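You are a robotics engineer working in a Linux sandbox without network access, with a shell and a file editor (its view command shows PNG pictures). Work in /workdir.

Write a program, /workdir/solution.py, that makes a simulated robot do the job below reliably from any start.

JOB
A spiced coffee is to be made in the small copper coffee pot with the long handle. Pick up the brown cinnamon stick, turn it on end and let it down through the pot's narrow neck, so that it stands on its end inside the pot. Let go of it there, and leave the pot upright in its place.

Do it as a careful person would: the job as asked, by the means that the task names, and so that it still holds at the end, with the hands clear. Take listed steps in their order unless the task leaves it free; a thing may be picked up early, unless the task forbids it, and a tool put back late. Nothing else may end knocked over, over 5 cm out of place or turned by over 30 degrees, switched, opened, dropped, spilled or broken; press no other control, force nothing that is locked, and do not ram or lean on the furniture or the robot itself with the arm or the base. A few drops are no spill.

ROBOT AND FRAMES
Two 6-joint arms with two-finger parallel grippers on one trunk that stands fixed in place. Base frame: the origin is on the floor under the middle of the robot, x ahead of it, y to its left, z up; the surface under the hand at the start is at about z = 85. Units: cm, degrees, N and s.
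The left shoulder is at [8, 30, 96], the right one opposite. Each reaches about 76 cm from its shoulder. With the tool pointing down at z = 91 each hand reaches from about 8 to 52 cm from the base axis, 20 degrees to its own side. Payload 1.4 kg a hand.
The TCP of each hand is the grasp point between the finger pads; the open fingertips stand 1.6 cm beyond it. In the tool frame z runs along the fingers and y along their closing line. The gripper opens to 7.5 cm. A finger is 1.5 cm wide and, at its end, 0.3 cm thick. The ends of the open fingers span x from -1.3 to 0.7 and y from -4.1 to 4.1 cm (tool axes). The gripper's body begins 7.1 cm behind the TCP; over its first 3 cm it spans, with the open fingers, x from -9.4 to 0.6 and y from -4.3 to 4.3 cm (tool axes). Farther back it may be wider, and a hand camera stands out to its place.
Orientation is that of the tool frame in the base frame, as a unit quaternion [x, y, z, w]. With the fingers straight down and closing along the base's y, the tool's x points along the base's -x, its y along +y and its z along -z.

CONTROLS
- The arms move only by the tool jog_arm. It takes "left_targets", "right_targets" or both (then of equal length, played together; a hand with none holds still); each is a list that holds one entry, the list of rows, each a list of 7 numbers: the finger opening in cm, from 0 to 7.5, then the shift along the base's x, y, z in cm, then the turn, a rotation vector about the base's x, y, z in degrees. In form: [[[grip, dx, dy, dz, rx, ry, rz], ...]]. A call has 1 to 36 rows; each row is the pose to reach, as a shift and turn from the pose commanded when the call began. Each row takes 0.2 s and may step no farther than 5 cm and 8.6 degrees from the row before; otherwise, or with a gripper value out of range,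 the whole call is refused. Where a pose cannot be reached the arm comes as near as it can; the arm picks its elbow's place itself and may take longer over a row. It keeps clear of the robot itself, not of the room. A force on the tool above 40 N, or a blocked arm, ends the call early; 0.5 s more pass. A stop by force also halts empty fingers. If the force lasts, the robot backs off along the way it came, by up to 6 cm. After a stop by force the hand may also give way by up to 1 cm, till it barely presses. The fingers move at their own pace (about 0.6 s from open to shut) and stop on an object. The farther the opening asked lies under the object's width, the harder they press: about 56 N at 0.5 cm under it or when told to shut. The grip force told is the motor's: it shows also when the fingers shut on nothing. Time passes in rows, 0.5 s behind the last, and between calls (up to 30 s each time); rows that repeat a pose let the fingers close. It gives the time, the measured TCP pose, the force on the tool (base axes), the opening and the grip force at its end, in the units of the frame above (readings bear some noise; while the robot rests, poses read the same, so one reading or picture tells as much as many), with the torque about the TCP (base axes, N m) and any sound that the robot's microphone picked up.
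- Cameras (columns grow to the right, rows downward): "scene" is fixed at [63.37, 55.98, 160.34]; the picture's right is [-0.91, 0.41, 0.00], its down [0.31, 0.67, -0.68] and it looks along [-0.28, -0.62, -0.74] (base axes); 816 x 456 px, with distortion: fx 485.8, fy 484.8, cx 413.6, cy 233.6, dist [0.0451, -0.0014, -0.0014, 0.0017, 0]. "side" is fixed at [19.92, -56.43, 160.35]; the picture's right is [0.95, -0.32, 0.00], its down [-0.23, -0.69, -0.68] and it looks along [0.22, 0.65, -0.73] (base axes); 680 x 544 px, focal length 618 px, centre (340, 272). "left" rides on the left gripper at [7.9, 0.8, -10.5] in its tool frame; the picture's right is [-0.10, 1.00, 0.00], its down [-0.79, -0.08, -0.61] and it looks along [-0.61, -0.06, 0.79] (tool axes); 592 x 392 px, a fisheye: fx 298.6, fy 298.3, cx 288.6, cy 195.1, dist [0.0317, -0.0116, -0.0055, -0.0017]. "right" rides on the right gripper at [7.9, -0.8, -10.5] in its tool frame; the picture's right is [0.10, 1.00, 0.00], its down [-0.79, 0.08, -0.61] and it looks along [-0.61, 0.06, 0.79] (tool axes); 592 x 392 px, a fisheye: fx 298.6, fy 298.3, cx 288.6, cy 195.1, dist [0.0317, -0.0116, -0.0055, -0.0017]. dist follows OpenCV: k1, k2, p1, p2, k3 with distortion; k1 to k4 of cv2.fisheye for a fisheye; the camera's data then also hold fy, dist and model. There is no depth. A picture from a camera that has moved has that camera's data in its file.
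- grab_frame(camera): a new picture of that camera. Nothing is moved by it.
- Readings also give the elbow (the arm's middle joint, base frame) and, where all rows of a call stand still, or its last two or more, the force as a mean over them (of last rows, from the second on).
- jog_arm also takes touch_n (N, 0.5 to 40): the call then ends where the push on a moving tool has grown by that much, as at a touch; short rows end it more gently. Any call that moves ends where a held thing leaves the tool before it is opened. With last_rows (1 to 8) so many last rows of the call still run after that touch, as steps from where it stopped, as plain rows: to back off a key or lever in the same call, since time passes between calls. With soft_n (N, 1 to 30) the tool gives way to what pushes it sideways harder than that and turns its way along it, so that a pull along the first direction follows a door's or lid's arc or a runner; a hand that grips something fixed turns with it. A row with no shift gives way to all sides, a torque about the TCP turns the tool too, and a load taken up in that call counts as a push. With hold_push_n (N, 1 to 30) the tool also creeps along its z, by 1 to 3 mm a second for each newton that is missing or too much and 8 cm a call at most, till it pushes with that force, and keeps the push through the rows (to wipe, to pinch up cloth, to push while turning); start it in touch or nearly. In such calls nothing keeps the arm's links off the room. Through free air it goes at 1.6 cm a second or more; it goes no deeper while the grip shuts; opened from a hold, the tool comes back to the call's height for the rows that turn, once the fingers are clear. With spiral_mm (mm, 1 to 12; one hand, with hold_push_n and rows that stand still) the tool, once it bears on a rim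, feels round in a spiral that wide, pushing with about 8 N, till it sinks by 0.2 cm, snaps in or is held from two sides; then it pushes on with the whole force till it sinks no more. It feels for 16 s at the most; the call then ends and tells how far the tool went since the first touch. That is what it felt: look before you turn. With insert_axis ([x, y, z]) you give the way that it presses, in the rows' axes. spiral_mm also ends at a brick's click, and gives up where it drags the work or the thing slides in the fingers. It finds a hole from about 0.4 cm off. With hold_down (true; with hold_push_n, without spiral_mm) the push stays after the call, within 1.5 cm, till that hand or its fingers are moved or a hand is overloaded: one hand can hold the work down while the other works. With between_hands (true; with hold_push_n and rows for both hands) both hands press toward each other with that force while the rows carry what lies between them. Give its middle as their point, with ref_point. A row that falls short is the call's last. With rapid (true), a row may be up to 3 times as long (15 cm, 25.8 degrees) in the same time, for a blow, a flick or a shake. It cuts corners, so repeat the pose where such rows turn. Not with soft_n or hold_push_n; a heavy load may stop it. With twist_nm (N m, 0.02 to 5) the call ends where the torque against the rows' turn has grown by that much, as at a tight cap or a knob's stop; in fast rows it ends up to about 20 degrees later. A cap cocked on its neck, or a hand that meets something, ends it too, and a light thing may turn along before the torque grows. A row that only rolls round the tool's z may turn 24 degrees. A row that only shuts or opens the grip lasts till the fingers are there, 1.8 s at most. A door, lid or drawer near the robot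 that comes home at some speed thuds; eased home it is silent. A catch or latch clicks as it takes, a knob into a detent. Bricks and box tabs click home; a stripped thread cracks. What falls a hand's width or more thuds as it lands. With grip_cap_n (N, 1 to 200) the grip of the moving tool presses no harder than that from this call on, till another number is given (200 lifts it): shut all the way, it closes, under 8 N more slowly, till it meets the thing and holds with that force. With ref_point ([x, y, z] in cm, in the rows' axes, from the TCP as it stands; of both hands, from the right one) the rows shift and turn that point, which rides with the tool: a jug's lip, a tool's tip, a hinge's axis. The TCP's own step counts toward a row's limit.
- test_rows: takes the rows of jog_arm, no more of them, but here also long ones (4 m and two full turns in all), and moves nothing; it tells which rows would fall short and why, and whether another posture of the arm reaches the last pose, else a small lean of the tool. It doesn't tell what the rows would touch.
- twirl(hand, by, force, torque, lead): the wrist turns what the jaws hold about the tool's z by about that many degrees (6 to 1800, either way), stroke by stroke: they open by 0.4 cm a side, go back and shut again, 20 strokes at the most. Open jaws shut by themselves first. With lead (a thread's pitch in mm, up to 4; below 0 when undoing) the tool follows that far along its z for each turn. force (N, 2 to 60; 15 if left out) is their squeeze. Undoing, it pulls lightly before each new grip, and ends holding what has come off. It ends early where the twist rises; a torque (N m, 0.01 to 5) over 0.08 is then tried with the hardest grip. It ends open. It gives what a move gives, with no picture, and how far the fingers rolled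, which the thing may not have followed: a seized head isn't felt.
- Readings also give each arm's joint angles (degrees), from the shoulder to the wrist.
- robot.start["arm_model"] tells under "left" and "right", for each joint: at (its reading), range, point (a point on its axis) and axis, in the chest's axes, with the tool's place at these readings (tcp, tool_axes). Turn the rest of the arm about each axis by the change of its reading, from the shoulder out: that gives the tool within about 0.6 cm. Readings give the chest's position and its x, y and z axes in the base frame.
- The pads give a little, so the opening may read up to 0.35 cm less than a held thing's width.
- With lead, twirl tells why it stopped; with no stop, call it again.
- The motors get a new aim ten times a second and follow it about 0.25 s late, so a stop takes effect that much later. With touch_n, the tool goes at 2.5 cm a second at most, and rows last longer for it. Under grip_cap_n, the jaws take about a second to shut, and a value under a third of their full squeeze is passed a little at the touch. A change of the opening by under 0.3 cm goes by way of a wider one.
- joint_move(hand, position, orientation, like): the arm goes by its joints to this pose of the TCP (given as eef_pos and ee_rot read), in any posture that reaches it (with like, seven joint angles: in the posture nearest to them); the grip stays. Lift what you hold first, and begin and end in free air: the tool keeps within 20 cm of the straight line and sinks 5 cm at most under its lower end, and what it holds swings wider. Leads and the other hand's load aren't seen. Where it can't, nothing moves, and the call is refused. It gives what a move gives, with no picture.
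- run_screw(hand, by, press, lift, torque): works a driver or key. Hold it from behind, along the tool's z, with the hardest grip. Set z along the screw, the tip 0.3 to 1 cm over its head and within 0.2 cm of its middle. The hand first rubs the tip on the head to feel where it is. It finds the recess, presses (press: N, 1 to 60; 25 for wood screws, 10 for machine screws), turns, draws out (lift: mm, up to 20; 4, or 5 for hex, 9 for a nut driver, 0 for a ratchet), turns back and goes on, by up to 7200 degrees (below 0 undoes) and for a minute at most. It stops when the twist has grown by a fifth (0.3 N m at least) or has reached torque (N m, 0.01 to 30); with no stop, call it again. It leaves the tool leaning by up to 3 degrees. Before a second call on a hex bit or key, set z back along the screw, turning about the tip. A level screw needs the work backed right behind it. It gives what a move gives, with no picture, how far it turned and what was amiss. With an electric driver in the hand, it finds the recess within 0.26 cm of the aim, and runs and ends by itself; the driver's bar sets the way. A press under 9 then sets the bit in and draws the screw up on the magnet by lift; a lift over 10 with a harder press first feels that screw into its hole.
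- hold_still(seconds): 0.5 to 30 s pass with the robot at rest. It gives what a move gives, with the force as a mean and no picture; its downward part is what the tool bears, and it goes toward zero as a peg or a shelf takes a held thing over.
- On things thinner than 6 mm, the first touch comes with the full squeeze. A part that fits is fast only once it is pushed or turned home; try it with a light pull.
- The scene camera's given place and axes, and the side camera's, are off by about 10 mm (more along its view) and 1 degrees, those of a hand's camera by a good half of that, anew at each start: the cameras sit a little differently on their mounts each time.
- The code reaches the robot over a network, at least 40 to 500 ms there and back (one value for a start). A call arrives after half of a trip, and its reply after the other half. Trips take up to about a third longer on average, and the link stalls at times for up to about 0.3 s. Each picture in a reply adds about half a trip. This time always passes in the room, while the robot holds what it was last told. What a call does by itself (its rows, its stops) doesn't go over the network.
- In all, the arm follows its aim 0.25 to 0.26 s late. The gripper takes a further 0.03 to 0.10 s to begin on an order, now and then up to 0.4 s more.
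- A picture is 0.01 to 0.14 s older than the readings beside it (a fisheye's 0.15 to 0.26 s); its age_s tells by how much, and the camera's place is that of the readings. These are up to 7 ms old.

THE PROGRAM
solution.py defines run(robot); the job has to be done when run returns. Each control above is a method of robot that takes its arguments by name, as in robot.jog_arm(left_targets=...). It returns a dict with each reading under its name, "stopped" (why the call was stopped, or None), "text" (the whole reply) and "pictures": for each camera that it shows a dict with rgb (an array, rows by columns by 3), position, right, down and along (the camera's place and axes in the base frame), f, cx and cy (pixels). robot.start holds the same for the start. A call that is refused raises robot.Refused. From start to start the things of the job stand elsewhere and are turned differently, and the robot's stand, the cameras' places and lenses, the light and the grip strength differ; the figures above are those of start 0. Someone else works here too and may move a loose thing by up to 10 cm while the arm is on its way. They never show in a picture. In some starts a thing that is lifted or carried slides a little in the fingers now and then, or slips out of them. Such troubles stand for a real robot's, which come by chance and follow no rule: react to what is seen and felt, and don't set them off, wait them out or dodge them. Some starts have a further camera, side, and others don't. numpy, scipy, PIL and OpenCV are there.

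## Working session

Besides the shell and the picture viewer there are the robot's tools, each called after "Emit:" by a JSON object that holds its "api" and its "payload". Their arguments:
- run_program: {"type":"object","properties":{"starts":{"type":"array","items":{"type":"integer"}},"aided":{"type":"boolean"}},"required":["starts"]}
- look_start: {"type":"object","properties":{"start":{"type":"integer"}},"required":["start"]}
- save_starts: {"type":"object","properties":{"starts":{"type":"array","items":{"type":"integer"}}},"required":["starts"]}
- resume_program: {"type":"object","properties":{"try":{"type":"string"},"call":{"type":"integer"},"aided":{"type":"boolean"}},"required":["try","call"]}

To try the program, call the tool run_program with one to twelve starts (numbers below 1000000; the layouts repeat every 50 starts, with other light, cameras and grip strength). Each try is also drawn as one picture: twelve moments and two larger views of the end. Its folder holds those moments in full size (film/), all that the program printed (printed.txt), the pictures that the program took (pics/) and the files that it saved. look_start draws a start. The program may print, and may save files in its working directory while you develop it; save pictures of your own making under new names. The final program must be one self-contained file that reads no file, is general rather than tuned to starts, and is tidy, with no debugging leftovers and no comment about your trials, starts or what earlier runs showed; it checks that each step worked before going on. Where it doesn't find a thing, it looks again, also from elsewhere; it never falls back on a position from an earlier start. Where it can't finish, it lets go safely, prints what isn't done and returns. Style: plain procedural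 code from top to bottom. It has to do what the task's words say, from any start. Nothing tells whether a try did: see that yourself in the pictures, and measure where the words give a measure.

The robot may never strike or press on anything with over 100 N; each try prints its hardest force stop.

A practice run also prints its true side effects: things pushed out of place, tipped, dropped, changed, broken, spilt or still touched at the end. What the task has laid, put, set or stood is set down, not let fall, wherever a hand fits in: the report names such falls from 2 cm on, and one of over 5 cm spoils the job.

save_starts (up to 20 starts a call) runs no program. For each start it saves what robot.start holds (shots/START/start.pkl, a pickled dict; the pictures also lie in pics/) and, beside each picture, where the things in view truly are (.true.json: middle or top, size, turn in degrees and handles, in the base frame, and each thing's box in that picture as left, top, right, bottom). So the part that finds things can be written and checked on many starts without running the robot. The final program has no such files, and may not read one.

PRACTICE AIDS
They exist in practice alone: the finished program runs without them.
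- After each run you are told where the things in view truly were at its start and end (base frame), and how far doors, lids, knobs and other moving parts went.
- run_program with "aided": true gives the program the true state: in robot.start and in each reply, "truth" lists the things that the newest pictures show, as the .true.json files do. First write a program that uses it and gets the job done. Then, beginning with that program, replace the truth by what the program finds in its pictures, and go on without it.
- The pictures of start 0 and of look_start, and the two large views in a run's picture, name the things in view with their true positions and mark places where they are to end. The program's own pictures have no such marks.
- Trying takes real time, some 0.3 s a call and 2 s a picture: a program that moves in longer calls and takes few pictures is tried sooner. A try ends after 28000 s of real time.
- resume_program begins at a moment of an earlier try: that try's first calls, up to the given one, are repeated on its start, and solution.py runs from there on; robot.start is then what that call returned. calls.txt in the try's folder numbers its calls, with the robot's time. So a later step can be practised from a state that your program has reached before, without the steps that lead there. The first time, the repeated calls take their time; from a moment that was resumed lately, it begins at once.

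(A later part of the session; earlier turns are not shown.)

```bash
cd /workdir && ls && wc -l src/*.py && cat src/1_head.py src/2_chart.py src/3_fit.py
```

```text
__pycache__
build.sh
crop.py
dev
pics
runs
shots
solution.py
src
start0
summ.py
  152 src/1_head.py
   89 src/2_chart.py
   58 src/3_fit.py
  223 src/4_find.py
   54 src/5_arm.py
  137 src/6_plan.py
  162 src/7_move.py
  259 src/8_steps.py
 1134 total
"""Stands the cinnamon stick on its end inside the copper coffee pot.

The cameras and the arms are off by more than the pot's neck allows, so every picture is first
placed by the pattern of the counter top. The stick is gripped near one end with the hand at a
slant, which lets the fingertips follow it into the pot's mouth. Where it lies badly for that
grip, it is first laid down at a better spot. Units: cm and degrees, base frame.
"""
import itertools

import cv2
import numpy as np
from scipy import ndimage
from scipy.optimize import least_squares
from scipy.spatial.transform import Rotation

HANDS = {"left": 1, "right": -1}
UP = np.array([0.0, 0.0, 1.0])
TABLE = 85.0
TALLEST = 12  # height taken for things whose top is not seen

STICK_HALF, STICK_RADIUS = 4.0, 0.6
RIM_HEIGHT, RIM_RADIUS, NECK_HEIGHT, POT_FLOOR = 6.7, 2.8, 5.0, 0.45

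OPEN = 7.5
JOINTS = [0, 1, 3, 4, 5, 6]  # the third of the seven joint readings is a dummy
MOST_LAG = 3.0  # how far a joint is aimed past its goal to overcome friction
FINGERTIP = np.array([0.0, 0.0, 1.6])
# The hand with its camera, as balls in the tool frame: x, y, z, radius.
HAND_BALLS = np.array(
    [[x, side * y, z, r] for side in (1, -1) for x, y, z, r in [
        (0, 1.6, 1, 0.6), (-0.8, 1.6, -0.7, 1.2), (-0.8, 2.4, -3.5, 1.5), (-3.3, 2.4, -3.8, 1.4),
        (-1, 3.5, -7.2, 1.8), (-4.5, 3.5, -7, 1.8), (-7.8, 3.3, -7.2, 1.8)]]
    + [[-7.8, 0, -7.8, 1.8], [-4.4, 0, -10, 3.5], [-4.4, 0, -14, 3.5], [-4.4, 0, -18, 3.5],
       [2, 0, -11.7, 1.2], [5, 0, -11.7, 1.3], [8.8, 0, -11.7, 2.4]])

END_SLANT, END_SHIFT = 30.0, -2.2  # the grip for the pot: the hand's slant, and its place from the stick's middle
HOVER = RIM_HEIGHT + 2.2  # height of the stick's end before it is let down
LEAN = 5.0  # the stick's lean in the pot, which steepens the fingers

# High poses of the left hand: x, y, z, yaw, pitch.
WALL_LOOKOUTS = [(34, 27, 112, -10, 60), (36, 24, 110, -20, 66), (34, 30, 114, 0, 55)]
LOOKOUTS = [(38, 17, 106, -22, 22), (55, 16, 105, -16, 38)]
FURTHER_LOOKOUTS = [[(48, 3, 104, -35, 30), (46, 32, 106, 8, 30)], [(60, 26, 103, -30, 40), (31, 20, 103, -35, 15)]]
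PARKED = (32, 30, 112, -35, 40)

# The chart is the counter top seen from straight above: rows run along x, columns along y.
CELL = 0.125
CORNER = np.array([26.0, -60.0, TABLE])
GRID = CORNER + CELL * np.dstack([*np.indices((512, 928)), np.zeros((512, 928))])


# ---------------------------------------------------------------- geometry

def length(v):
    return np.linalg.norm(v, axis=-1)


def unit(v):
    v = np.asarray(v, float)
    return v / (length(v)[..., None] + 1e-12)


def turn(vector):
    """Rotation matrix of a rotation vector in degrees."""
    return Rotation.from_rotvec(vector, degrees=True).as_matrix()


def turn_vector(matrix):
    return Rotation.from_matrix(matrix).as_rotvec(degrees=True)


def apply(matrices, vectors):
    return np.einsum("...ij,...j->...i", matrices, vectors)


def heading(degrees):
    """Level unit vector at this angle from the base's x."""
    a = np.radians(degrees)
    return np.stack([np.cos(a), np.sin(a), 0 * a], -1)


def bearing(v):
    return np.degrees(np.arctan2(v[..., 1], v[..., 0]))


def facing(yaw, pitch):
    """Tool axes with the fingers raised by pitch from straight down toward yaw, the camera trailing."""
    return turn(np.multiply.outer(yaw, UP)) @ turn(np.multiply.outer(180.0 - pitch, [0, 1, 0]))


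def choices(*values):
    """Every combination of the values, as one flat array for each."""
    return [a.ravel() for a in np.meshgrid(*values, indexing="ij")]


# ---------------------------------------------------------------- cameras

def prepare(picture):
    """Adds the camera's pose ("at", "axes") to a picture; "read" keeps the pose as it was told."""
    pic = dict(picture)
    pic["at"] = np.array(pic["position"], float)
    pic["axes"] = Rotation.from_matrix(np.transpose([pic["right"], pic["down"], pic["along"]])).as_matrix()
    pic["read"] = pic["at"], pic["axes"]
    pic["rgb"] = np.asarray(pic["rgb"], np.float32)
    return pic


def project(pic, points):
    """Pixels (column, row) of points."""
    c = (points - pic["at"]) @ pic["axes"]
    k = pic.get("dist", np.zeros(5))
    if pic.get("model") == "fisheye":
        r = length(c[..., :2]) + 1e-9
        t = np.minimum(np.arctan2(r, c[..., 2]), 1.35)
        u = c[..., :2] * (t * np.polyval([k[3], k[2], k[1], k[0], 1], t * t) / r)[..., None]
    else:
        x, y = np.moveaxis(np.clip(c[..., :2] / np.maximum(c[..., 2:], 1e-3), -1.3, 1.3), -1, 0)
        r2 = x * x + y * y
        gain = np.polyval([k[4], k[1], k[0], 1], r2)
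        u = np.stack([x * gain + 2 * k[2] * x * y + k[3] * (r2 + 2 * x * x),
                      y * gain + 2 * k[3] * x * y + k[2] * (r2 + 2 * y * y)], -1)
    return u * [pic["f"], pic.get("fy", pic["f"])] + [pic["cx"], pic["cy"]]


def sample(image, pixels):
    """Values of a one-channel image at pixels; NaN outside it."""
    return ndimage.map_coordinates(image, [pixels[..., 1], pixels[..., 0]], order=1, cval=np.nan)


def blur(image, sigma):
    return cv2.GaussianBlur(image, (0, 0), sigma)


def on_table(pic, rays):
    """Where rays, given in the camera's axes, meet the counter top."""
    d = rays @ pic["axes"].T
    return pic["at"] + d * (TABLE - pic["at"][2]) / np.minimum(d[..., 2:], -1e-3)


def from_above(pic, image, height=0.0):
    """The image laid flat on the chart at a height, and its pixels per cell (0 where unseen)."""
    u = project(pic, GRID[1::4, 1::4] + [CELL / 2, CELL / 2, height]).astype(np.float32)
    u = cv2.resize(u, GRID.shape[1::-1], interpolation=cv2.INTER_LINEAR)
    a, b = np.gradient(u, axis=(0, 1))
    area = np.abs(a[..., 0] * b[..., 1] - a[..., 1] * b[..., 0])
    detail = area / np.sqrt((a * a + b * b).sum(-1) - area + 1e-9)
    sharp = cv2.remap(image, u, None, cv2.INTER_LINEAR)
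    soft = cv2.remap(blur(image, 1.2), u, None, cv2.INTER_LINEAR)
    seen = ((u > 2) & (u < np.array(image.shape[::-1]) - 3)).all(-1)
    return np.where(detail > 1.6, soft, sharp), np.minimum(detail, 1.2) * seen


# ---------------------------------------------------------------- placing pictures by the counter's pattern

def pattern(pic):
    """The fine pattern that a picture shows on the chart, with each cell's weight."""
    grey, detail = from_above(pic, np.log(pic["rgb"][..., 1:].mean(-1) + 8))
    usable = cv2.erode((detail > 0.17).astype(np.float32), np.ones((7, 7)))
    fine = blur(grey, 0.8) - blur(grey, 3)
    return usable * fine / np.sqrt(blur(fine * fine, 4) + 0.02 ** 2), usable * detail


def match(a, b, reach, half=14, most=300):
    """Pairs of points where patches of pattern a are found again in pattern b."""
    shared = cv2.blur(((a[1] > 0) & (b[1] > 0)).astype(np.float32), (2 * half, 2 * half))
    lively = cv2.blur(np.abs(a[0]), (2 * half, 2 * half))
    edge = half + 1
    spots = np.argwhere(((shared > 0.8) & (lively > 0.4))[edge:-edge:half, edge:-edge:half]) * half + edge
    spots = spots[np.argsort(-a[1][tuple(spots.T)] * np.random.default_rng(0).random(len(spots)))[:most]]
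    pairs = []
    for i, j in spots:
        i0, j0 = max(i - half - reach, 0), max(j - half - reach, 0)
        s = cv2.matchTemplate(b[0][i0:i + edge + reach, j0:j + edge + reach],
                              a[0][i - half:i + edge, j - half:j + edge], cv2.TM_CCORR_NORMED)
        _, best, _, (v, u) = cv2.minMaxLoc(s)
        if best > 0.5 and 0 < u < s.shape[0] - 1 and 0 < v < s.shape[1] - 1:
            du = (s[u + 1, v] - s[u - 1, v]) / (4 * best - 2 * s[u + 1, v] - 2 * s[u - 1, v] + 1e-6)
            dv = (s[u, v + 1] - s[u, v - 1]) / (4 * best - 2 * s[u, v + 1] - 2 * s[u, v - 1] + 1e-6)
            pairs.append([[i, j, 0], [i0 + half + u + du, j0 + half + v + dv, 0]])
    pairs = CORNER + CELL * np.reshape(pairs, (-1, 2, 3))
    if len(pairs) >= 14:
        found, good = cv2.findHomography(pairs[:, 0, :2], pairs[:, 1, :2], cv2.RANSAC, 0.2)
        if found is not None and good.sum() >= 14:
            return pairs[good.ravel() > 0]
    return pairs[:0]


def adjust(pics, links):
    """Corrects the cameras' poses till matched points coincide.

    A link is (i, j, pairs) between two pictures, or (i, None, pairs) to the chart.
    """
    def rays(i, points):
        return unit((points - pics[i]["at"]) @ pics[i]["axes"])

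    links = [(i, j, rays(i, p[:, 0]), p[:, 1] if j is None else rays(j, p[:, 1])) for i, j, p in links]
    spread = np.repeat([[1.0, 3.0] if p.get("model") == "fisheye" else [1.2, 1.0] for p in pics], 3, axis=1)

    def misfit(x):
        for pic, change in zip(pics, x.reshape(-1, 6) * spread):
            pic["at"], pic["axes"] = pic["read"][0] + change[:3], turn(change[3:]) @ pic["read"][1]
        gaps = [on_table(pics[i], a) - (b if j is None else on_table(pics[j], b)) for i, j, a, b in links]
        return np.concatenate([x, np.concatenate(gaps)[:, :2].ravel() / 0.1])

    misfit(least_squares(misfit, np.zeros(6 * len(pics)), max_nfev=20).x)


def bare_counter(a, b):
    """Cells where two patterns agree, which they do only where both show the counter itself."""
    return blur(a[0] * b[0], 6) > 0.6 * np.sqrt(blur(a[0] ** 2, 6) * blur(b[0] ** 2, 6)) + 0.03


def make_chart(pics):
    """Fits pictures to each other and merges what they show of the bare counter."""
    couples = list(itertools.combinations(range(len(pics)), 2))
    for reach in (52, 28, 8):
        patterns = [pattern(pic) for pic in pics]
        adjust(pics, [(i, j, match(patterns[i], patterns[j], reach, most=150)) for i, j in couples])
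    patterns = [pattern(pic) for pic in pics]
    for pic, own in zip(pics, patterns):
        agreed = np.any([bare_counter(own, other) for other in patterns if other is not own], axis=0)
        agreed &= from_above(pic, warmth(pic))[0] < 0.65
        pic["bare"] = cv2.morphologyEx(agreed.astype(np.uint8), cv2.MORPH_OPEN, np.ones((13, 13)))
    labels, _ = ndimage.label(sum(pic["bare"] for pic in pics))
    counter = labels == 1 + np.argmax(np.bincount(labels.ravel(), minlength=2)[1:])
    for pic in pics:
        pic["bare"] = (pic["bare"] * counter).astype(np.float32)
    weights = [pic["bare"] * own[1] ** 2 for pic, own in zip(pics, patterns)]
    return sum(w * own[0] for w, own in zip(weights, patterns)) / (sum(weights) + 1e-6), sum(weights)


def place_on_chart(pic, chart):
    """Corrects a picture's camera pose; tells whether enough of the counter was recognised."""
    for reach in (48, 8):
        pairs = match(pattern(pic), chart, reach)
        if not len(pairs):
            return False
        adjust([pic], [(0, None, pairs)])
    return len(pairs) >= 25


# ---------------------------------------------------------------- finding things

def colours(pic):
    """Logarithms of red, green and blue: their differences depend little on the light."""
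    return np.moveaxis(np.log(blur(pic["rgb"], 0.6) + 8), -1, 0)


def brownness(pic):
    """High on the stick and the pot's handle, low on the counter, the fingers and bare metal."""
    r, g, b = colours(pic)
    return (r - g - (g - b - 0.5).clip(0)).clip(-0.05)


def warmth(pic):
    """High on all of the pot, low on the counter and the fingers."""
    r, _, b = colours(pic)
    return (r - b).clip(-0.1, 1.3)


def fit_outline(views, outline, guess, spread, reaches):
    """Fits a shape to the edges where images fall off from inside the shape to outside.

    views holds (picture, image, least step) triples. outline(x, picture) gives lines of points on
    the shape's edge and a point inside for each. Returns x and the share of the edge that was seen.
    """
    guess = x = np.array(guess, float)
    for reach in reaches:
        marks = []
        for pic, image, least in views:
            edge, inside = outline(x, pic)
            u = project(pic, edge)
            normal = unit(np.gradient(u, axis=-2)[..., ::-1] * [1, -1])
            normal *= np.sign(((u - project(pic, inside)) * normal).sum(-1, keepdims=True))
            u, normal = u.reshape(-1, 2), normal.reshape(-1, 2)
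            far = max(reach * pic["f"] / length(edge - pic["at"]).mean(), 2.0)
            offsets = np.arange(-far - 1.5, far + 1.6, 0.25)
            profile = sample(image, u[:, None] + offsets[:, None] * normal[:, None])
            step = np.nan_to_num(profile[:, :-12] - profile[:, 12:])
            offsets = offsets[6:-6]
            best = np.argmax(step * np.exp(-0.5 * (offsets / far) ** 2), axis=1)
            weight = np.clip(step[np.arange(len(u)), best] / least - 0.5, 0, 1)
            marks.append((pic, u + offsets[best, None] * normal, normal, weight))

        def gaps(y):
            return np.concatenate([((project(pic, outline(y, pic)[0]).reshape(-1, 2) - u) * normal).sum(-1)
                                   for pic, u, normal, _ in marks])

        weights = np.concatenate([mark[3] for mark in marks])
        scale = max(1.0, np.average(np.abs(gaps(x)), weights=weights + 1e-9) / 2)

        def misfit(y):
            gap = gaps(y) / scale
            return np.concatenate([(y - guess) / spread, weights * np.sign(gap) * np.sqrt(np.log1p(gap ** 2))])

        x = least_squares(misfit, x, x_scale=spread, max_nfev=25).x
    return x, np.mean((weights > 0.3) & (np.abs(gaps(x)) < 2))
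```

```bash
cd /workdir && cat src/4_find.py src/5_arm.py
```

```text
def finger_outline(x, _):
    """Edges of the wide open fingertips in the tool frame, shifted and turned by x."""
    back = np.linspace(0.25, 2.8, 16)
    edge, inside = [], []
    for side in (1, -1):
        inner = np.c_[-0.47 - 0.8 * back, side * (OPEN / 2 + 0 * back), 1.6 - back]
        outer = np.c_[0.6 + 0 * back, side * (OPEN / 2 + 0.27 + 0.18 * back), 1.6 - back]
        end = np.c_[0.6 + 0 * back, side * (OPEN / 2 + 0.09 + 0.04 * back), 1.6 + 0 * back]
        edge += [inner, outer, end]
        inside += [outer, inner, end - UP]
    return np.array([edge, inside]) @ turn(x[3:]).T + x[:3]


def stick_outline(middle, along, pic):
    """Both flanks and both points of the spindle-shaped stick."""
    s = np.r_[-3.7:-2.7:4j, -2.2:2.2:8j, 2.7:3.7:4j][:, None]
    radius = STICK_RADIUS * np.interp(np.abs(s), [0, 1.8, 2.7, 3.3, 4], [1, 0.97, 0.85, 0.62, 0.15])
    across = unit(np.cross(along, middle - pic["at"]))
    axis = middle + s * along
    ends = [middle + end * (STICK_HALF - 0.05) * along + 0.015 * s * across for end in (1, -1)]
    return (np.array([axis + radius * across, axis - radius * across, *ends]),
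            np.array([axis, axis, 0 * axis + middle, 0 * axis + middle]))


def pot_outline(foot, pic):
    """The far side of the pot's rim and the flanks of its belly."""
    eye = pic["at"] - foot
    rim = foot + RIM_HEIGHT * UP
    arcs = rim + RIM_RADIUS * heading(bearing(eye) + np.linspace(80, 280, 24).reshape(3, 8))
    height = np.linspace(0.8, 3.6, 8)
    radius = 3.2 - 0.18 * height
    angle = np.degrees(np.arccos(np.clip((radius - 0.18 * (eye[2] - height)) / length(eye[:2]), -0.7, 0.7)))
    axis = foot + height[:, None] * UP
    flanks = [axis + radius[:, None] * heading(bearing(eye) + side * angle) for side in (1, -1)]
    return np.array([*arcs, *flanks]), np.array([*(0 * arcs + rim), axis, axis])


def handle_line(foot, angle):
    """Points along the pot's handle, from the neck out."""
    out = np.linspace(3, 13, 11)[:, None]
    return foot + out * heading(angle) + (4.6 + 0.44 * out) * UP


def coarse_chart(pic, image, height):
    """The image laid flat at a height, in cells twice as wide as the chart's; NaN where unseen."""
    flat, detail = from_above(pic, image, height)
    return np.where(detail > 0.1, blur(flat, 1.5), np.nan)[::2, ::2]


def around(flat, offsets):
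    """For each cell of a coarse chart, the values at these offsets from it."""
    padded = np.pad(flat, 24, constant_values=np.nan)
    starts = 24 + np.rint(np.array(offsets)[:, :2] / (2 * CELL)).astype(int)
    return np.array([padded[i:i + flat.shape[0], j:j + flat.shape[1]] for i, j in starts])


def peaks(score, count):
    """Cells of the highest local maxima."""
    cells = np.argwhere((score == ndimage.maximum_filter(score, 21)) & (score > 0))
    return cells[np.argsort(-score[tuple(cells.T)])[:count]]


def covered(pic, points):
    """Mask of the pixels that the hull of these points covers."""
    mask = np.zeros(pic["rgb"].shape[:2], np.uint8)
    if ((points - pic["at"]) @ pic["axes"][:, 2]).min() > 1:
        cv2.fillConvexPoly(mask, cv2.convexHull(np.rint(project(pic, points)).astype(np.int32)), 1)
    return mask > 0


def covered_by_belly(pic, foot):
    ring = foot + 3.3 * heading(np.arange(0, 360, 20))
    return covered(pic, np.r_[ring, ring + RIM_HEIGHT * UP])


def brownness_beside_pot(pic, pot):
    """Brownness, with NaN on the pot and on its handle, which looks like the stick."""
    handle = handle_line(pot["foot"], pot["handle"])[:, None] + 1.1 * np.r_[np.eye(3), -np.eye(3)]
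    return np.where(covered_by_belly(pic, pot["foot"]) | covered(pic, handle.reshape(-1, 3)), np.nan, brownness(pic))


def find_handle(pics, foot):
    """The direction in which the handle stands out from the pot."""
    angles = np.arange(0, 360, 2.0)
    lines = np.array([handle_line(foot, angle)[3:-1] for angle in angles])
    score = np.zeros(len(angles))
    for pic in pics:
        wood = sample(np.where(covered_by_belly(pic, foot), 0, brownness(pic)), project(pic, lines))
        wood = np.nan_to_num(wood).clip(0, 0.5)
        score += (wood - np.minimum(np.roll(wood, 12, 0), np.roll(wood, -12, 0))).clip(0).mean(1)
    return angles[np.argmax(ndimage.gaussian_filter1d(score, 1, mode="wrap"))]


def find_pot(pics):
    """The upright pot's foot and its handle's direction, or None. Two pictures must show its mouth."""
    votes = []
    for pic in pics:
        r, g, b = colours(pic)
        flat = coarse_chart(pic, np.minimum(r - g, 0.3 + 2 * (g - b)), RIM_HEIGHT)
        mouth = np.sort(around(flat, 1.7 * heading(np.arange(0, 360, 45))), axis=0)[1:6].mean(0)
        beside = np.sort(around(flat, 3.7 * heading(np.arange(0, 360, 30))), axis=0)[5]
        votes.append(np.nan_to_num(mouth - np.maximum(beside, 0.25)).clip(0, 0.5))
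    best, best_score = None, 0
    for i, j in peaks(sum(votes), 4):
        views = [(pic, warmth(pic), 0.25) for pic, vote in zip(pics, votes) if vote[i, j] > 0.12]
        if len(views) >= 2:
            xy, share = fit_outline(views, lambda x, pic: pot_outline(np.r_[x, TABLE], pic),
                                    GRID[2 * i, 2 * j, :2], [1, 1], (1.0, 0.6, 0.3, 0.2))
            if share > 0.6 and share * sum(votes)[i, j] > best_score:
                best, best_score = np.r_[xy, TABLE], share * sum(votes)[i, j]
    return None if best is None else {"foot": best, "handle": find_handle(pics, best)}


def find_lying_stick(pics, pot, near=None):
    """The middle and direction of the stick on the counter, or None.

    Two pictures must show it at the same spot; one will do where it is expected near a point.
    """
    angles = np.arange(0, 180, 7.5)
    images = [brownness_beside_pot(pic, pot) for pic in pics]
    votes = []
    for pic, image in zip(pics, images):
        flat = np.nan_to_num(coarse_chart(pic, np.nan_to_num(image), STICK_RADIUS)).clip(0)
        scores = []
        for angle in angles:
            along, across = heading(angle), heading(angle + 90)
            core = np.linspace(-2.8, 2.8, 7)[:, None] * along
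            beside = [around(flat, core[::2] + side * across).mean(0) for side in (1.8, -1.8)]
            beyond = around(flat, [5.2 * along, -5.2 * along])
            scores.append(np.sort(around(flat, core), axis=0)[1:4].mean(0) - np.max([*beside, *beyond], axis=0))
        votes.append(np.tanh(np.nan_to_num(scores).clip(0) / 0.35))
    total = sum(votes)
    if near is not None:
        total = total * (length(GRID[::2, ::2] - near) < 3)
    for i, j in peaks(total.max(0), 4):
        k = total[:, i, j].argmax()
        views = [(pic, image, 0.1) for pic, image, vote in zip(pics, images, votes) if vote[k, i, j] > 0.53]
        if len(views) >= (2 if near is None else 1):
            x, share = fit_outline(
                views, lambda x, pic: stick_outline(np.r_[x[:2], TABLE + STICK_RADIUS], heading(x[2]), pic),
                [*GRID[2 * i, 2 * j, :2], angles[k]], [1, 1, 8], (1.0, 0.5, 0.25, 0.15))
            if share > 0.6:
                return {"middle": np.r_[x[:2], TABLE + STICK_RADIUS], "along": heading(x[2])}
    return None


def find_held_stick(pics, pot, tool, held):
    """The stick in the tool frame, looked for about where it was; None if the first picture lacks it.

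    It may have slid along itself or swung about the line that the fingers close on.
    """
    position, axes = tool
    pinch = held["middle"] + held["along"] * ((FINGERTIP - held["middle"]) @ held["along"])
    deeper = np.cross([0, 1, 0], held["along"])

    def moved(x):
        along = turn(x[1] * np.array([0, 1, 0]) + x[2] * deeper) @ held["along"]
        start = pinch + x[3] * deeper + [0, x[4], 0]
        return {"middle": start + along * ((held["middle"] - pinch) @ held["along"] + x[0]), "along": along}

    def outline(x, pic):
        stick = moved(x)
        return [lines[:3] for lines in stick_outline(position + axes @ stick["middle"], axes @ stick["along"], pic)]

    def contrast(x, pic, image):
        edge, inside = outline(x, pic)
        step = 0.35 * unit(edge - inside)
        inner, outer = sample(image, project(pic, np.array([edge - step, edge + step])))
        return np.nan_to_num(inner - outer)[:, 6:].clip(-0.3, 0.3).mean()

    images = [brownness_beside_pot(pic, pot) for pic in pics]
    guesses = np.array([[slide, swing, 0, 0, 0] for slide in np.arange(-2, 2.1, 0.25) for swing in range(-36, 61, 4)])
    scores = np.array([[contrast(x, pic, image) for pic, image in zip(pics, images)] for x in guesses])
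    best = np.argmax(scores.clip(0.03).sum(1) - 0.02 * length(guesses[:, :2] / [1, 15]))
    if scores[best, 0] < 0.05:
        return None
    views = [(pic, image, 0.1) for pic, image, score in zip(pics, images, scores[best]) if score >= 0.05]
    return moved(fit_outline(views, outline, guesses[best], [0.5, 4, 2, 0.15, 0.1], (0.4, 0.25, 0.15))[0])


def find_standing_stick(pics, pot):
    """Tells whether two pictures show the stick rising through the pot's neck, dull against the copper."""
    foot = pot["foot"]
    radii, lower, upper = choices([0.4, 1.2, 2.2], np.arange(0, 360, 45), np.arange(0, 360, 10))
    ends = np.tile(foot + POT_FLOOR * UP + radii[:, None] * heading(lower), (2, 1))
    along = unit(foot + NECK_HEIGHT * UP + np.r_[1.55 * heading(upper), 0.7 * heading(upper)] - ends)
    sticks = ends[:, None] + np.arange(1, 7.1, 0.5)[:, None] * along[:, None]
    spots = np.transpose(choices(np.arange(-2.1, 2.2, 0.3), np.arange(-2.1, 2.2, 0.3), [0]))
    mouth = foot + RIM_HEIGHT * UP + spots[length(spots) < 2.2]
    contrasts = []
    for pic in pics:
        u = project(pic, mouth)
        r, g, b = (sample(channel, u) for channel in colours(pic))
        seen = (r - g > 0.15) & (min(cv2.minAreaRect(u.astype(np.float32))[1]) > 10)
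        gaps = length(project(pic, sticks)[:, :, None] - u[seen]).min(1) * length(mouth[0] - pic["at"]) / pic["f"]
        on, off, copper = gaps < 0.5, gaps > 0.75, (r - b)[seen]
        contrast = off @ copper / off.sum(1).clip(1) - on @ copper / on.sum(1).clip(1)
        contrasts.append(contrast * (np.minimum(on.sum(1), off.sum(1)) > 0.1 * len(mouth)))
    return np.sort(contrasts, axis=0)[-2].max() > 0.42


def map_obstacles(pics, pot, stick):
    """Distance to the other things on the counter, in 1 cm cubes, and to the bare counter's border.

    A point is free where some camera sees bare counter behind it.
    """
    floor = GRID[::8, ::8]
    levels = np.arange(26)
    free = np.zeros((*floor.shape[:2], len(levels)), bool)
    for pic in pics:
        rays = (floor[:, :, None] + levels[:, None] * UP - pic["at"]) @ pic["axes"]
        behind = (on_table(pic, rays) - CORNER) / CELL
        free |= sample(pic["bare"], behind[..., 1::-1]) > 0.5
    free[length(floor - pot["foot"]) < 5.5] = True
    line = stick["middle"] + np.arange(-3.5, 4)[:, None] * stick["along"]
    free[length(floor[:, :, None] - line).min(-1) < 2.5] = True
    bare = free[..., 0].copy()
    free[(np.cumsum(bare, axis=0) < 3) & bare.any(0)] = True
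    free[..., TALLEST:] = True
    return (ndimage.distance_transform_edt(np.cumsum(free, axis=2)) - 0.5,
            ndimage.distance_transform_edt(np.pad(bare, 1))[1:-1, 1:-1])


# ---------------------------------------------------------------- arm kinematics

def read_arm(start, hand):
    """The arm's model in the base frame, with the wrist's sideways joint set straight."""
    model = start["arm_model"][hand]
    chest, origin = np.array(start["chest axes"], float), np.array(start["chest position"], float)
    arm = {"at": np.array(model["at"])[JOINTS], "range": np.array(model["range"])[JOINTS],
           "point": np.array(model["point"])[JOINTS] @ chest + origin,
           "axis": unit(np.array(model["axis"])[JOINTS] @ chest)}
    straighten, pivot = turn(arm["axis"][4] * (90 - arm["at"][4])), arm["point"][4]
    arm["at"][4] = 90
    arm["point"][5] = pivot + straighten @ (arm["point"][5] - pivot)
    arm["axis"][5] = straighten @ arm["axis"][5]
    arm["wrist"] = arm["point"][5] + arm["axis"][5] * ((pivot - arm["point"][5]) @ arm["axis"][5])
    arm["tcp"] = pivot + straighten @ (model["tcp"] @ chest + origin - pivot)
    arm["tool"] = straighten @ Rotation.from_matrix((model["tool_axes"] @ chest).T).as_matrix()
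    return arm


def forward(arm, q):
    """Tool position and axes for one or many sets of joint angles."""
    position, axes = arm["tcp"], arm["tool"]
    for i in range(5, -1, -1):
        rotation = turn(np.multiply.outer(q[..., i] - arm["at"][i], arm["axis"][i]))
        position, axes = arm["point"][i] + apply(rotation, position - arm["point"][i]), rotation @ axes
    return position, axes


def inverse(arm, positions, axes):
    """Joint angles for many tool poses, and their least margin to a joint's end (below 0: out of reach)."""
    base, hinge = arm["point"][0], arm["axis"][1]
    out = unit(np.cross(hinge, UP))
    change = axes @ arm["tool"].T
    wrist = positions + change @ (arm["wrist"] - arm["tcp"]) - base
    yaw = bearing(wrist) - bearing(out)
    frame = Rotation.from_matrix(np.c_[arm["axis"][4], hinge, np.cross(arm["axis"][4], hinge)]).as_matrix()
    rest = frame.T @ turn(-yaw[:, None] * UP) @ change @ frame
    pitch = np.arctan2(rest[:, 0, 2], rest[:, 2, 2])
    sideways = -np.arcsin(rest[:, 1, 2].clip(-1, 1))
    roll = np.arctan2(rest[:, 1, 0], rest[:, 1, 1]) * np.sign(arm["axis"][5] @ frame[:, 2])

    # In the arm's own upright plane, points are complex numbers: outward + i * upward.
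    shoulder, elbow, knuckle, centre = (np.r_[arm["point"][1:4], [arm["wrist"]]] - base) @ (out + 1j * UP)
    upper, fore = elbow - shoulder, knuckle - elbow
    span = length(wrist[:, :2]) + 1j * wrist[:, 2] - (centre - knuckle) * np.exp(-1j * pitch) - shoulder
    cosine = (abs(upper) ** 2 + abs(span) ** 2 - abs(fore) ** 2) / (2 * abs(upper) * abs(span))
    new_upper = abs(upper) * np.exp(1j * (np.angle(span) + np.arccos(cosine.clip(-1, 1))))
    first, second = np.angle(upper / new_upper), np.angle(fore / (span - new_upper))
    q = arm["at"] + np.c_[yaw * np.sign(arm["axis"][0][2]),
                          np.degrees(np.c_[first, second - first, pitch - second, sideways, roll])]
    margin = np.minimum(q - arm["range"][:, 0], arm["range"][:, 1] - q).min(1)
    return q, np.minimum(margin, 5 * (abs(upper) + abs(fore) - abs(span)))
```

```bash
cd /workdir && cat src/6_plan.py src/7_move.py
```

```text
# ---------------------------------------------------------------- planning

def hand_balls(positions, axes, held=None):
    """Centres and radii of the balls that stand for the hand, and the stick in it, at many poses."""
    balls = HAND_BALLS
    if held is not None:
        line = held["middle"] + np.linspace(-3.4, 3.4, 5)[:, None] * held["along"]
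        balls = np.r_[balls, np.c_[line, np.full(5, STICK_RADIUS)]]
    return positions[:, None] + balls[:, :3] @ np.swapaxes(axes, 1, 2), balls[:, 3]


def clearance(rig, centres, radii, belly=True):
    """The least distance of each set of balls from the things on the counter."""
    foot = rig["pot"]["foot"]
    gaps = ndimage.map_coordinates(rig["room"], np.moveaxis(centres - CORNER, -1, 0), order=1, mode="nearest")
    root, end = handle_line(foot, rig["pot"]["handle"])[[0, -1]]
    part = ((centres - root) @ (end - root) / length(end - root) ** 2).clip(0, 1)
    gaps = np.minimum(gaps, length(centres - root - part[..., None] * (end - root)) - 0.8)
    if belly:
        c = centres - foot
        gaps = np.minimum(gaps, np.hypot((length(c[..., :2]) - 3.2).clip(0), (c[..., 2] - RIM_HEIGHT).clip(0)))
    return (gaps - radii).min(-1)


def pose_cost(rig, hand, positions, axes, belly=True):
    """Cost of poses by how near they and the way up from them come to things and to the joints' ends."""
    _, margin = inverse(rig[hand], *as_read(rig[hand], positions, axes))
    cost = np.full(len(positions), np.inf)
    ok = margin > 2.5
    centres, radii = hand_balls(positions[ok], axes[ok])
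    gap = np.min([clearance(rig, centres + rise * UP, radii, belly) for rise in (0, 2.5, 5, 7.5)], axis=0)
    cost[ok] = np.where(gap > 0.1, 2 * (3 - gap).clip(0) ** 2, np.inf) + ((12 - margin[ok]).clip(0) / 4) ** 2
    return cost


def hand_on_stick(middles, angles, rolls, slants, shifts, depths):
    """Tool poses for a level stick between the fingertips.

    The stick points along angles, which is the camera's side. The hand is rolled about it and slants
    along it; the fingers' lowest corner is shifted from its middle and reaches depths past its axis.
    """
    along = heading(angles)
    rolled = turn(along * rolls[:, None])
    axes = rolled @ facing(angles + 180, -slants)
    corner = FINGERTIP + np.outer(0.065 - 0.535 * np.sign(slants), [1, 0, 0])
    return middles + shifts[:, None] * along - depths[:, None] * (rolled @ UP) - apply(axes, corner), axes


def grip_depth(rolls):
    """How far past the stick's axis the fingers get before the lower one meets the counter."""
    return (STICK_RADIUS - 0.05 - 0.88 * np.sin(np.radians(np.abs(rolls)))) / np.cos(np.radians(rolls))


def rate_grips(rig, hand, middles, angles, rolls, slant, shift, deepest=np.inf):
    """Many grips, as a dict of arrays with their poses and costs."""
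    slants, shifts = slant + 0 * rolls, shift + 0 * rolls
    positions, axes = hand_on_stick(middles, angles, rolls, slants, shifts, np.minimum(grip_depth(rolls), deepest))
    return {"position": positions, "axes": axes, "middle": middles + 0 * positions, "angle": angles, "roll": rolls,
            "slant": slants, "shift": shifts, "cost": pose_cost(rig, hand, positions, axes) + (rolls / 8) ** 2}


def cheapest(hand, grips, extra):
    best = np.argmin(grips["cost"] + extra)
    return dict({key: values[best] for key, values in grips.items()}, hand=hand, cost=np.min(grips["cost"] + extra))


def handle_behind(rig, hand, positions, axes, held):
    """Cost of poses from which the hand's camera has the pot's handle right behind the stick's end."""
    eye = rig[hand]["mount"][0]
    handle = (handle_line(rig["pot"]["foot"], rig["pot"]["handle"]) - positions[:, None]) @ axes
    return 12 * (0.16 - length(unit(handle - eye) - unit(lower_end(held) - eye)).min(1)).clip(0)


def lower_end(held):
    return held["middle"] + STICK_HALF * held["along"]


def plan_lowering(rig, hand, held):
    """The best tool axes for letting the held stick down into the pot, and their cost."""
    foot = rig["pot"]["foot"]
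    aside, lean = choices(np.arange(-70, 71, 5.0), LEAN + np.arange(-24, 17, 4))
    slant = np.degrees(np.arctan2(held["along"][2], held["along"][0]))
    axes = facing(bearing(foot - rig[hand]["point"][0]) + aside, 90 - slant - lean)
    inside, above = (foot + height * UP - axes @ lower_end(held) for height in (POT_FLOOR, HOVER))
    cost = (pose_cost(rig, hand, inside, axes, belly=False) + pose_cost(rig, hand, above, axes, belly=False)) / 2
    cost += handle_behind(rig, hand, above, axes, held)
    cost += (aside / 40) ** 2 + ((lean - LEAN) / 5) ** 2 + ((31 - slant - lean).clip(0) / 3) ** 2
    cost[slant + lean < 20] = np.inf
    return axes[np.argmin(cost)], cost.min()


def rate_spots(rig, stick, lowering):
    """Places and directions in which the stick could be laid, with the cost of going on from there."""
    floor, border = GRID[::16, ::16], rig["border"][::2, ::2]
    from_pot = length(floor - rig["pot"]["foot"])
    roomy = (border > 3.5) & (from_pot > 10) & (np.abs(floor[..., 1]) < 42)
    i, angles = choices(np.arange(roomy.sum()), np.arange(0, 360, 7.5))
    spots = floor[roomy][i] + STICK_RADIUS * UP
    ways = [(roll, END_SLANT, END_SHIFT, 0) for roll in (0, -8, 8, -16, 16)] + [(0, -45, 0, 25)]
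    cost = np.min([rate_grips(rig, hand, spots, angles, roll + 0 * angles, slant, shift)["cost"] + lowering[hand] + detour
                   for hand in HANDS for roll, slant, shift, detour in ways], axis=0)
    cost += (0.04 * length(spots - stick["middle"]) + 0.15 * (9 - border[roomy][i]).clip(0) ** 2
             + 0.2 * (16 - from_pot[roomy][i]).clip(0))
    return spots[cost < np.inf], angles[cost < np.inf], cost[cost < np.inf]


def plan_grip(rig, stick):
    """The next grip, and the grip's pose at a better spot if the stick must be laid there first."""
    along = turn([0, -END_SLANT, 0])[:, 0]
    held = {"middle": np.array([-0.2, 0, 1.1]) - END_SHIFT * along, "along": along}
    lowering = {hand: plan_lowering(rig, hand, held)[1] for hand in HANDS}
    both_ways = bearing(stick["along"]) + np.array([0.0, 180.0])
    plans, firsts = [], []
    for hand in HANDS:
        grips = rate_grips(rig, hand, stick["middle"], *choices(both_ways, np.arange(-20, 21, 2.0)), END_SLANT, END_SHIFT)
        grip = cheapest(hand, grips, lowering[hand])
        plans.append((grip["cost"] - 4, grip, None))
        angles, rolls, shifts = choices(both_ways, np.arange(-40, 41, 2.0), [0.0, -1, 1, -2, 2])
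        for slant in np.arange(-45, 31, 7.5):
            grips = rate_grips(rig, hand, stick["middle"], angles, rolls, slant, shifts)
            firsts.append(cheapest(hand, grips, (slant / 35) ** 2 + 0.3 * shifts ** 2))

    spots, spot_angles, onward = rate_spots(rig, stick, lowering)
    i, flip, rolls = choices(np.arange(len(spots)), [0, 180], [0.0, -10, 10])
    for first in sorted(firsts, key=lambda grip: grip["cost"]):
        if first["cost"] + onward.min(initial=np.inf) < min(plan[0] for plan in plans):
            lays = rate_grips(rig, first["hand"], spots[i], spot_angles[i] + flip, rolls,
                              first["slant"], first["shift"], grip_depth(first["roll"]))
            swing = np.abs((lays["angle"] - first["angle"] + 180) % 360 - 180)
            lay = cheapest(first["hand"], lays, onward[i] + swing / 150)
            plans.append((first["cost"] + lay["cost"], first, lay))
    cost, grip, lay = min(plans, key=lambda plan: plan[0])
    if cost == np.inf:
        raise RuntimeError("neither hand can take the stick where it lies")
    return grip, lay


# ---------------------------------------------------------------- moving and looking

def as_read(arm, positions, axes):
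    """What the arm reads when its tool truly has these poses."""
    return positions - arm["shift"], arm["twist"].T @ axes


def joint_angles(rig, hand):
    return np.array(rig["reply"][hand + "_joint angles"], float)[JOINTS]


def read_pose(rig, hand):
    reply = rig["reply"]
    return np.array(reply[hand + "_eef_pos"], float), Rotation.from_quat(reply[hand + "_ee_rot"]).as_matrix()


def tool_pose(rig, hand):
    """The tool's pose on the chart: its readings, with the error that its camera last showed."""
    position, axes = read_pose(rig, hand)
    return position + rig[hand]["shift"], rig[hand]["twist"] @ axes


def holding(rig, hand):
    return rig[hand]["opening"] == 0 and 0.3 < rig["reply"][hand + "_width"] < 1.7


def jog(rig, hand, path, **options):
    """Moves the arm's aim through postures, one a row."""
    arm = rig[hand]
    for first in range(0, len(path), 34):
        part = path[first:first + 34]
        positions, axes = forward(arm, np.array([arm["aim"], *part, part[-1], part[-1]]))
        rows = np.c_[positions[1:] - positions[0], turn_vector(axes[1:] @ axes[0].T)]
        options[hand + "_targets"] = [[[arm["opening"], *row] for row in rows.tolist()]]
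        rig["reply"] = rig["robot"].jog_arm(**options)
        fell_short = rig["reply"]["stopped"] or "out of reach" in rig["reply"]["text"]
        arm["aim"] = joint_angles(rig, hand) if fell_short else part[-1]
        if rig["reply"]["stopped"]:
            raise RuntimeError("a move was cut short: " + str(rig["reply"]["stopped"]))
        if fell_short:
            return


def set_opening(rig, hand, opening, **options):
    rig[hand]["opening"] = opening
    jog(rig, hand, [rig[hand]["aim"]] * 3, **options)


def follow(rig, hand, postures, step=3.0):
    """Moves by the joints from posture to posture, easing in and out, by up to step cm a row."""
    arm = rig[hand]
    path = [arm["aim"]]
    for goal in postures:
        positions, axes = forward(arm, np.linspace(path[-1], goal, 21))
        turns = length(turn_vector(axes[1:] @ np.swapaxes(axes[:-1], 1, 2)))
        count = int(np.ceil(20 * np.pi / 2 * max(length(np.diff(positions, axis=0)).max() / step, turns.max() / 7.5)))
        path += list(path[-1] + np.outer(1 - np.cos(np.linspace(0, np.pi, count + 1)[1:]), goal - path[-1]) / 2)
    jog(rig, hand, path[1:])


def posture_for(rig, hand, position, axes, point=FINGERTIP):
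    """Joint angles for a pose; if need be the tool is turned a little about a point of its own."""
    turns = np.transpose(choices(*[np.arange(-10, 11, 2.0)] * 3))
    options = turn(turns[np.argsort(length(turns))]) @ axes
    q, margin = inverse(rig[hand], *as_read(rig[hand], position + axes @ point - options @ point, options))
    if margin.max() < 1.5:
        raise RuntimeError("the " + hand + " hand cannot reach its place")
    return q[np.argmax(margin >= 1.5)]


def lowest_height(arm, postures, held):
    centres, radii = hand_balls(*forward(arm, postures), held)
    return (centres[..., 2] - radii).min(1) + arm["shift"][2] - TABLE


def raised(arm, q, height, held=None):
    """The posture, swung up at the shoulder till all of the hand is that high above the counter."""
    options = q - np.outer(np.arange(0, 45, 0.5), [0, 1, 0, 0, 0, 0])
    return options[np.argmax(np.minimum(lowest_height(arm, options, held), height))]


def travel(rig, hand, goal, least_height, held=None):
    """Goes up, across and down to a posture, no higher than the things on the way ask for."""
    arm = rig[hand]
    for height in np.arange(least_height, 22, 1.5):
        start, end = raised(arm, joint_angles(rig, hand), height, held), raised(arm, goal, height, held)
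        across = np.linspace(start, end, 40)
        centres, radii = hand_balls(*forward(arm, across), held)
        lowest = lowest_height(arm, across, held).min()
        if lowest >= TALLEST or (lowest >= least_height and clearance(rig, centres + arm["shift"], radii).min() > 3):
            break
    follow(rig, hand, [start, end, goal])


def shoulder_swing(arm, point, rise):
    """The change of posture that raises a point of the hand by that much at the shoulder alone."""
    lever = length((point - arm["point"][0])[:2]) - length((arm["point"][1] - arm["point"][0])[:2])
    return np.array([0, -np.degrees(rise / lever), 0, 0, 0, 0])


def settle(rig, hand, position, axes, tolerance, point=FINGERTIP, rise=0.0):
    """Moves gently to a pose close by, or rise above it, and again while friction leaves the tool's point off."""
    arm = rig[hand]
    goal = posture_for(rig, hand, position, axes, point) + shoulder_swing(arm, position, rise)
    for _ in range(4):
        lag = (arm["aim"] - joint_angles(rig, hand)).clip(-MOST_LAG, MOST_LAG)
        follow(rig, hand, [(goal + lag).clip(arm["range"][:, 0] + 1, arm["range"][:, 1] - 1)], step=0.6)
        positions, axes = forward(arm, np.array([joint_angles(rig, hand), goal]))
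        miss = np.subtract(*(positions + axes @ point))
        if length(miss[:2]) < tolerance and abs(miss[2]) < tolerance + 0.4:
            break
    return length(miss)


def sink(rig, hand, position, axes, point=FINGERTIP):
    """Lowers the tool's point slowly to its height in this pose, and tells how much too high it stays.

    Only the shoulder moves, so that no other joint breaks loose from its friction with a jerk.
    """
    arm = rig[hand]
    for tries_left in range(4, -1, -1):
        now, now_axes = tool_pose(rig, hand)
        gap = (now + now_axes @ point - position - axes @ point)[2]
        if gap < 0.1 or not tries_left or arm["aim"][1] - joint_angles(rig, hand)[1] > MOST_LAG:
            return gap
        follow(rig, hand, [arm["aim"] + shoulder_swing(arm, now, -max(gap, 0.2))], step=0.3)


def grab(rig, camera):
    """A new picture, with the best pose that is known for its camera."""
    pic = prepare(rig["robot"].grab_frame(camera=camera)["pictures"][camera])
    if camera in rig["fixed"]:
        pic["at"], pic["axes"] = rig["fixed"][camera]
    elif camera in HANDS and "mount" in rig[camera]:
        (position, axes), mount = tool_pose(rig, camera), rig[camera]["mount"]
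        pic["at"], pic["axes"] = pic["read"] = position + axes @ mount[0], axes @ mount[1]
    return pic


def learn_error(rig, hand, pic):
    """Notes how far the hand's readings are from the pose that its picture shows."""
    arm, (position, axes) = rig[hand], read_pose(rig, hand)
    true_axes = pic["axes"] @ arm["mount"][1].T
    arm["shift"], arm["twist"] = pic["at"] - true_axes @ arm["mount"][0] - position, true_axes @ axes.T


def look(rig, camera):
    """A new picture placed on the chart; a hand's picture also tells where that hand truly is."""
    pic = grab(rig, camera)
    if camera in HANDS:
        if place_on_chart(pic, rig["chart"]):
            learn_error(rig, camera, pic)
        else:
            pic["at"], pic["axes"] = pic["read"]
    return pic


def look_all(rig, hand):
    """New pictures from every camera, this hand's first."""
    return [look(rig, camera) for camera in sorted(rig["cameras"], key=lambda camera: camera != hand)]
```

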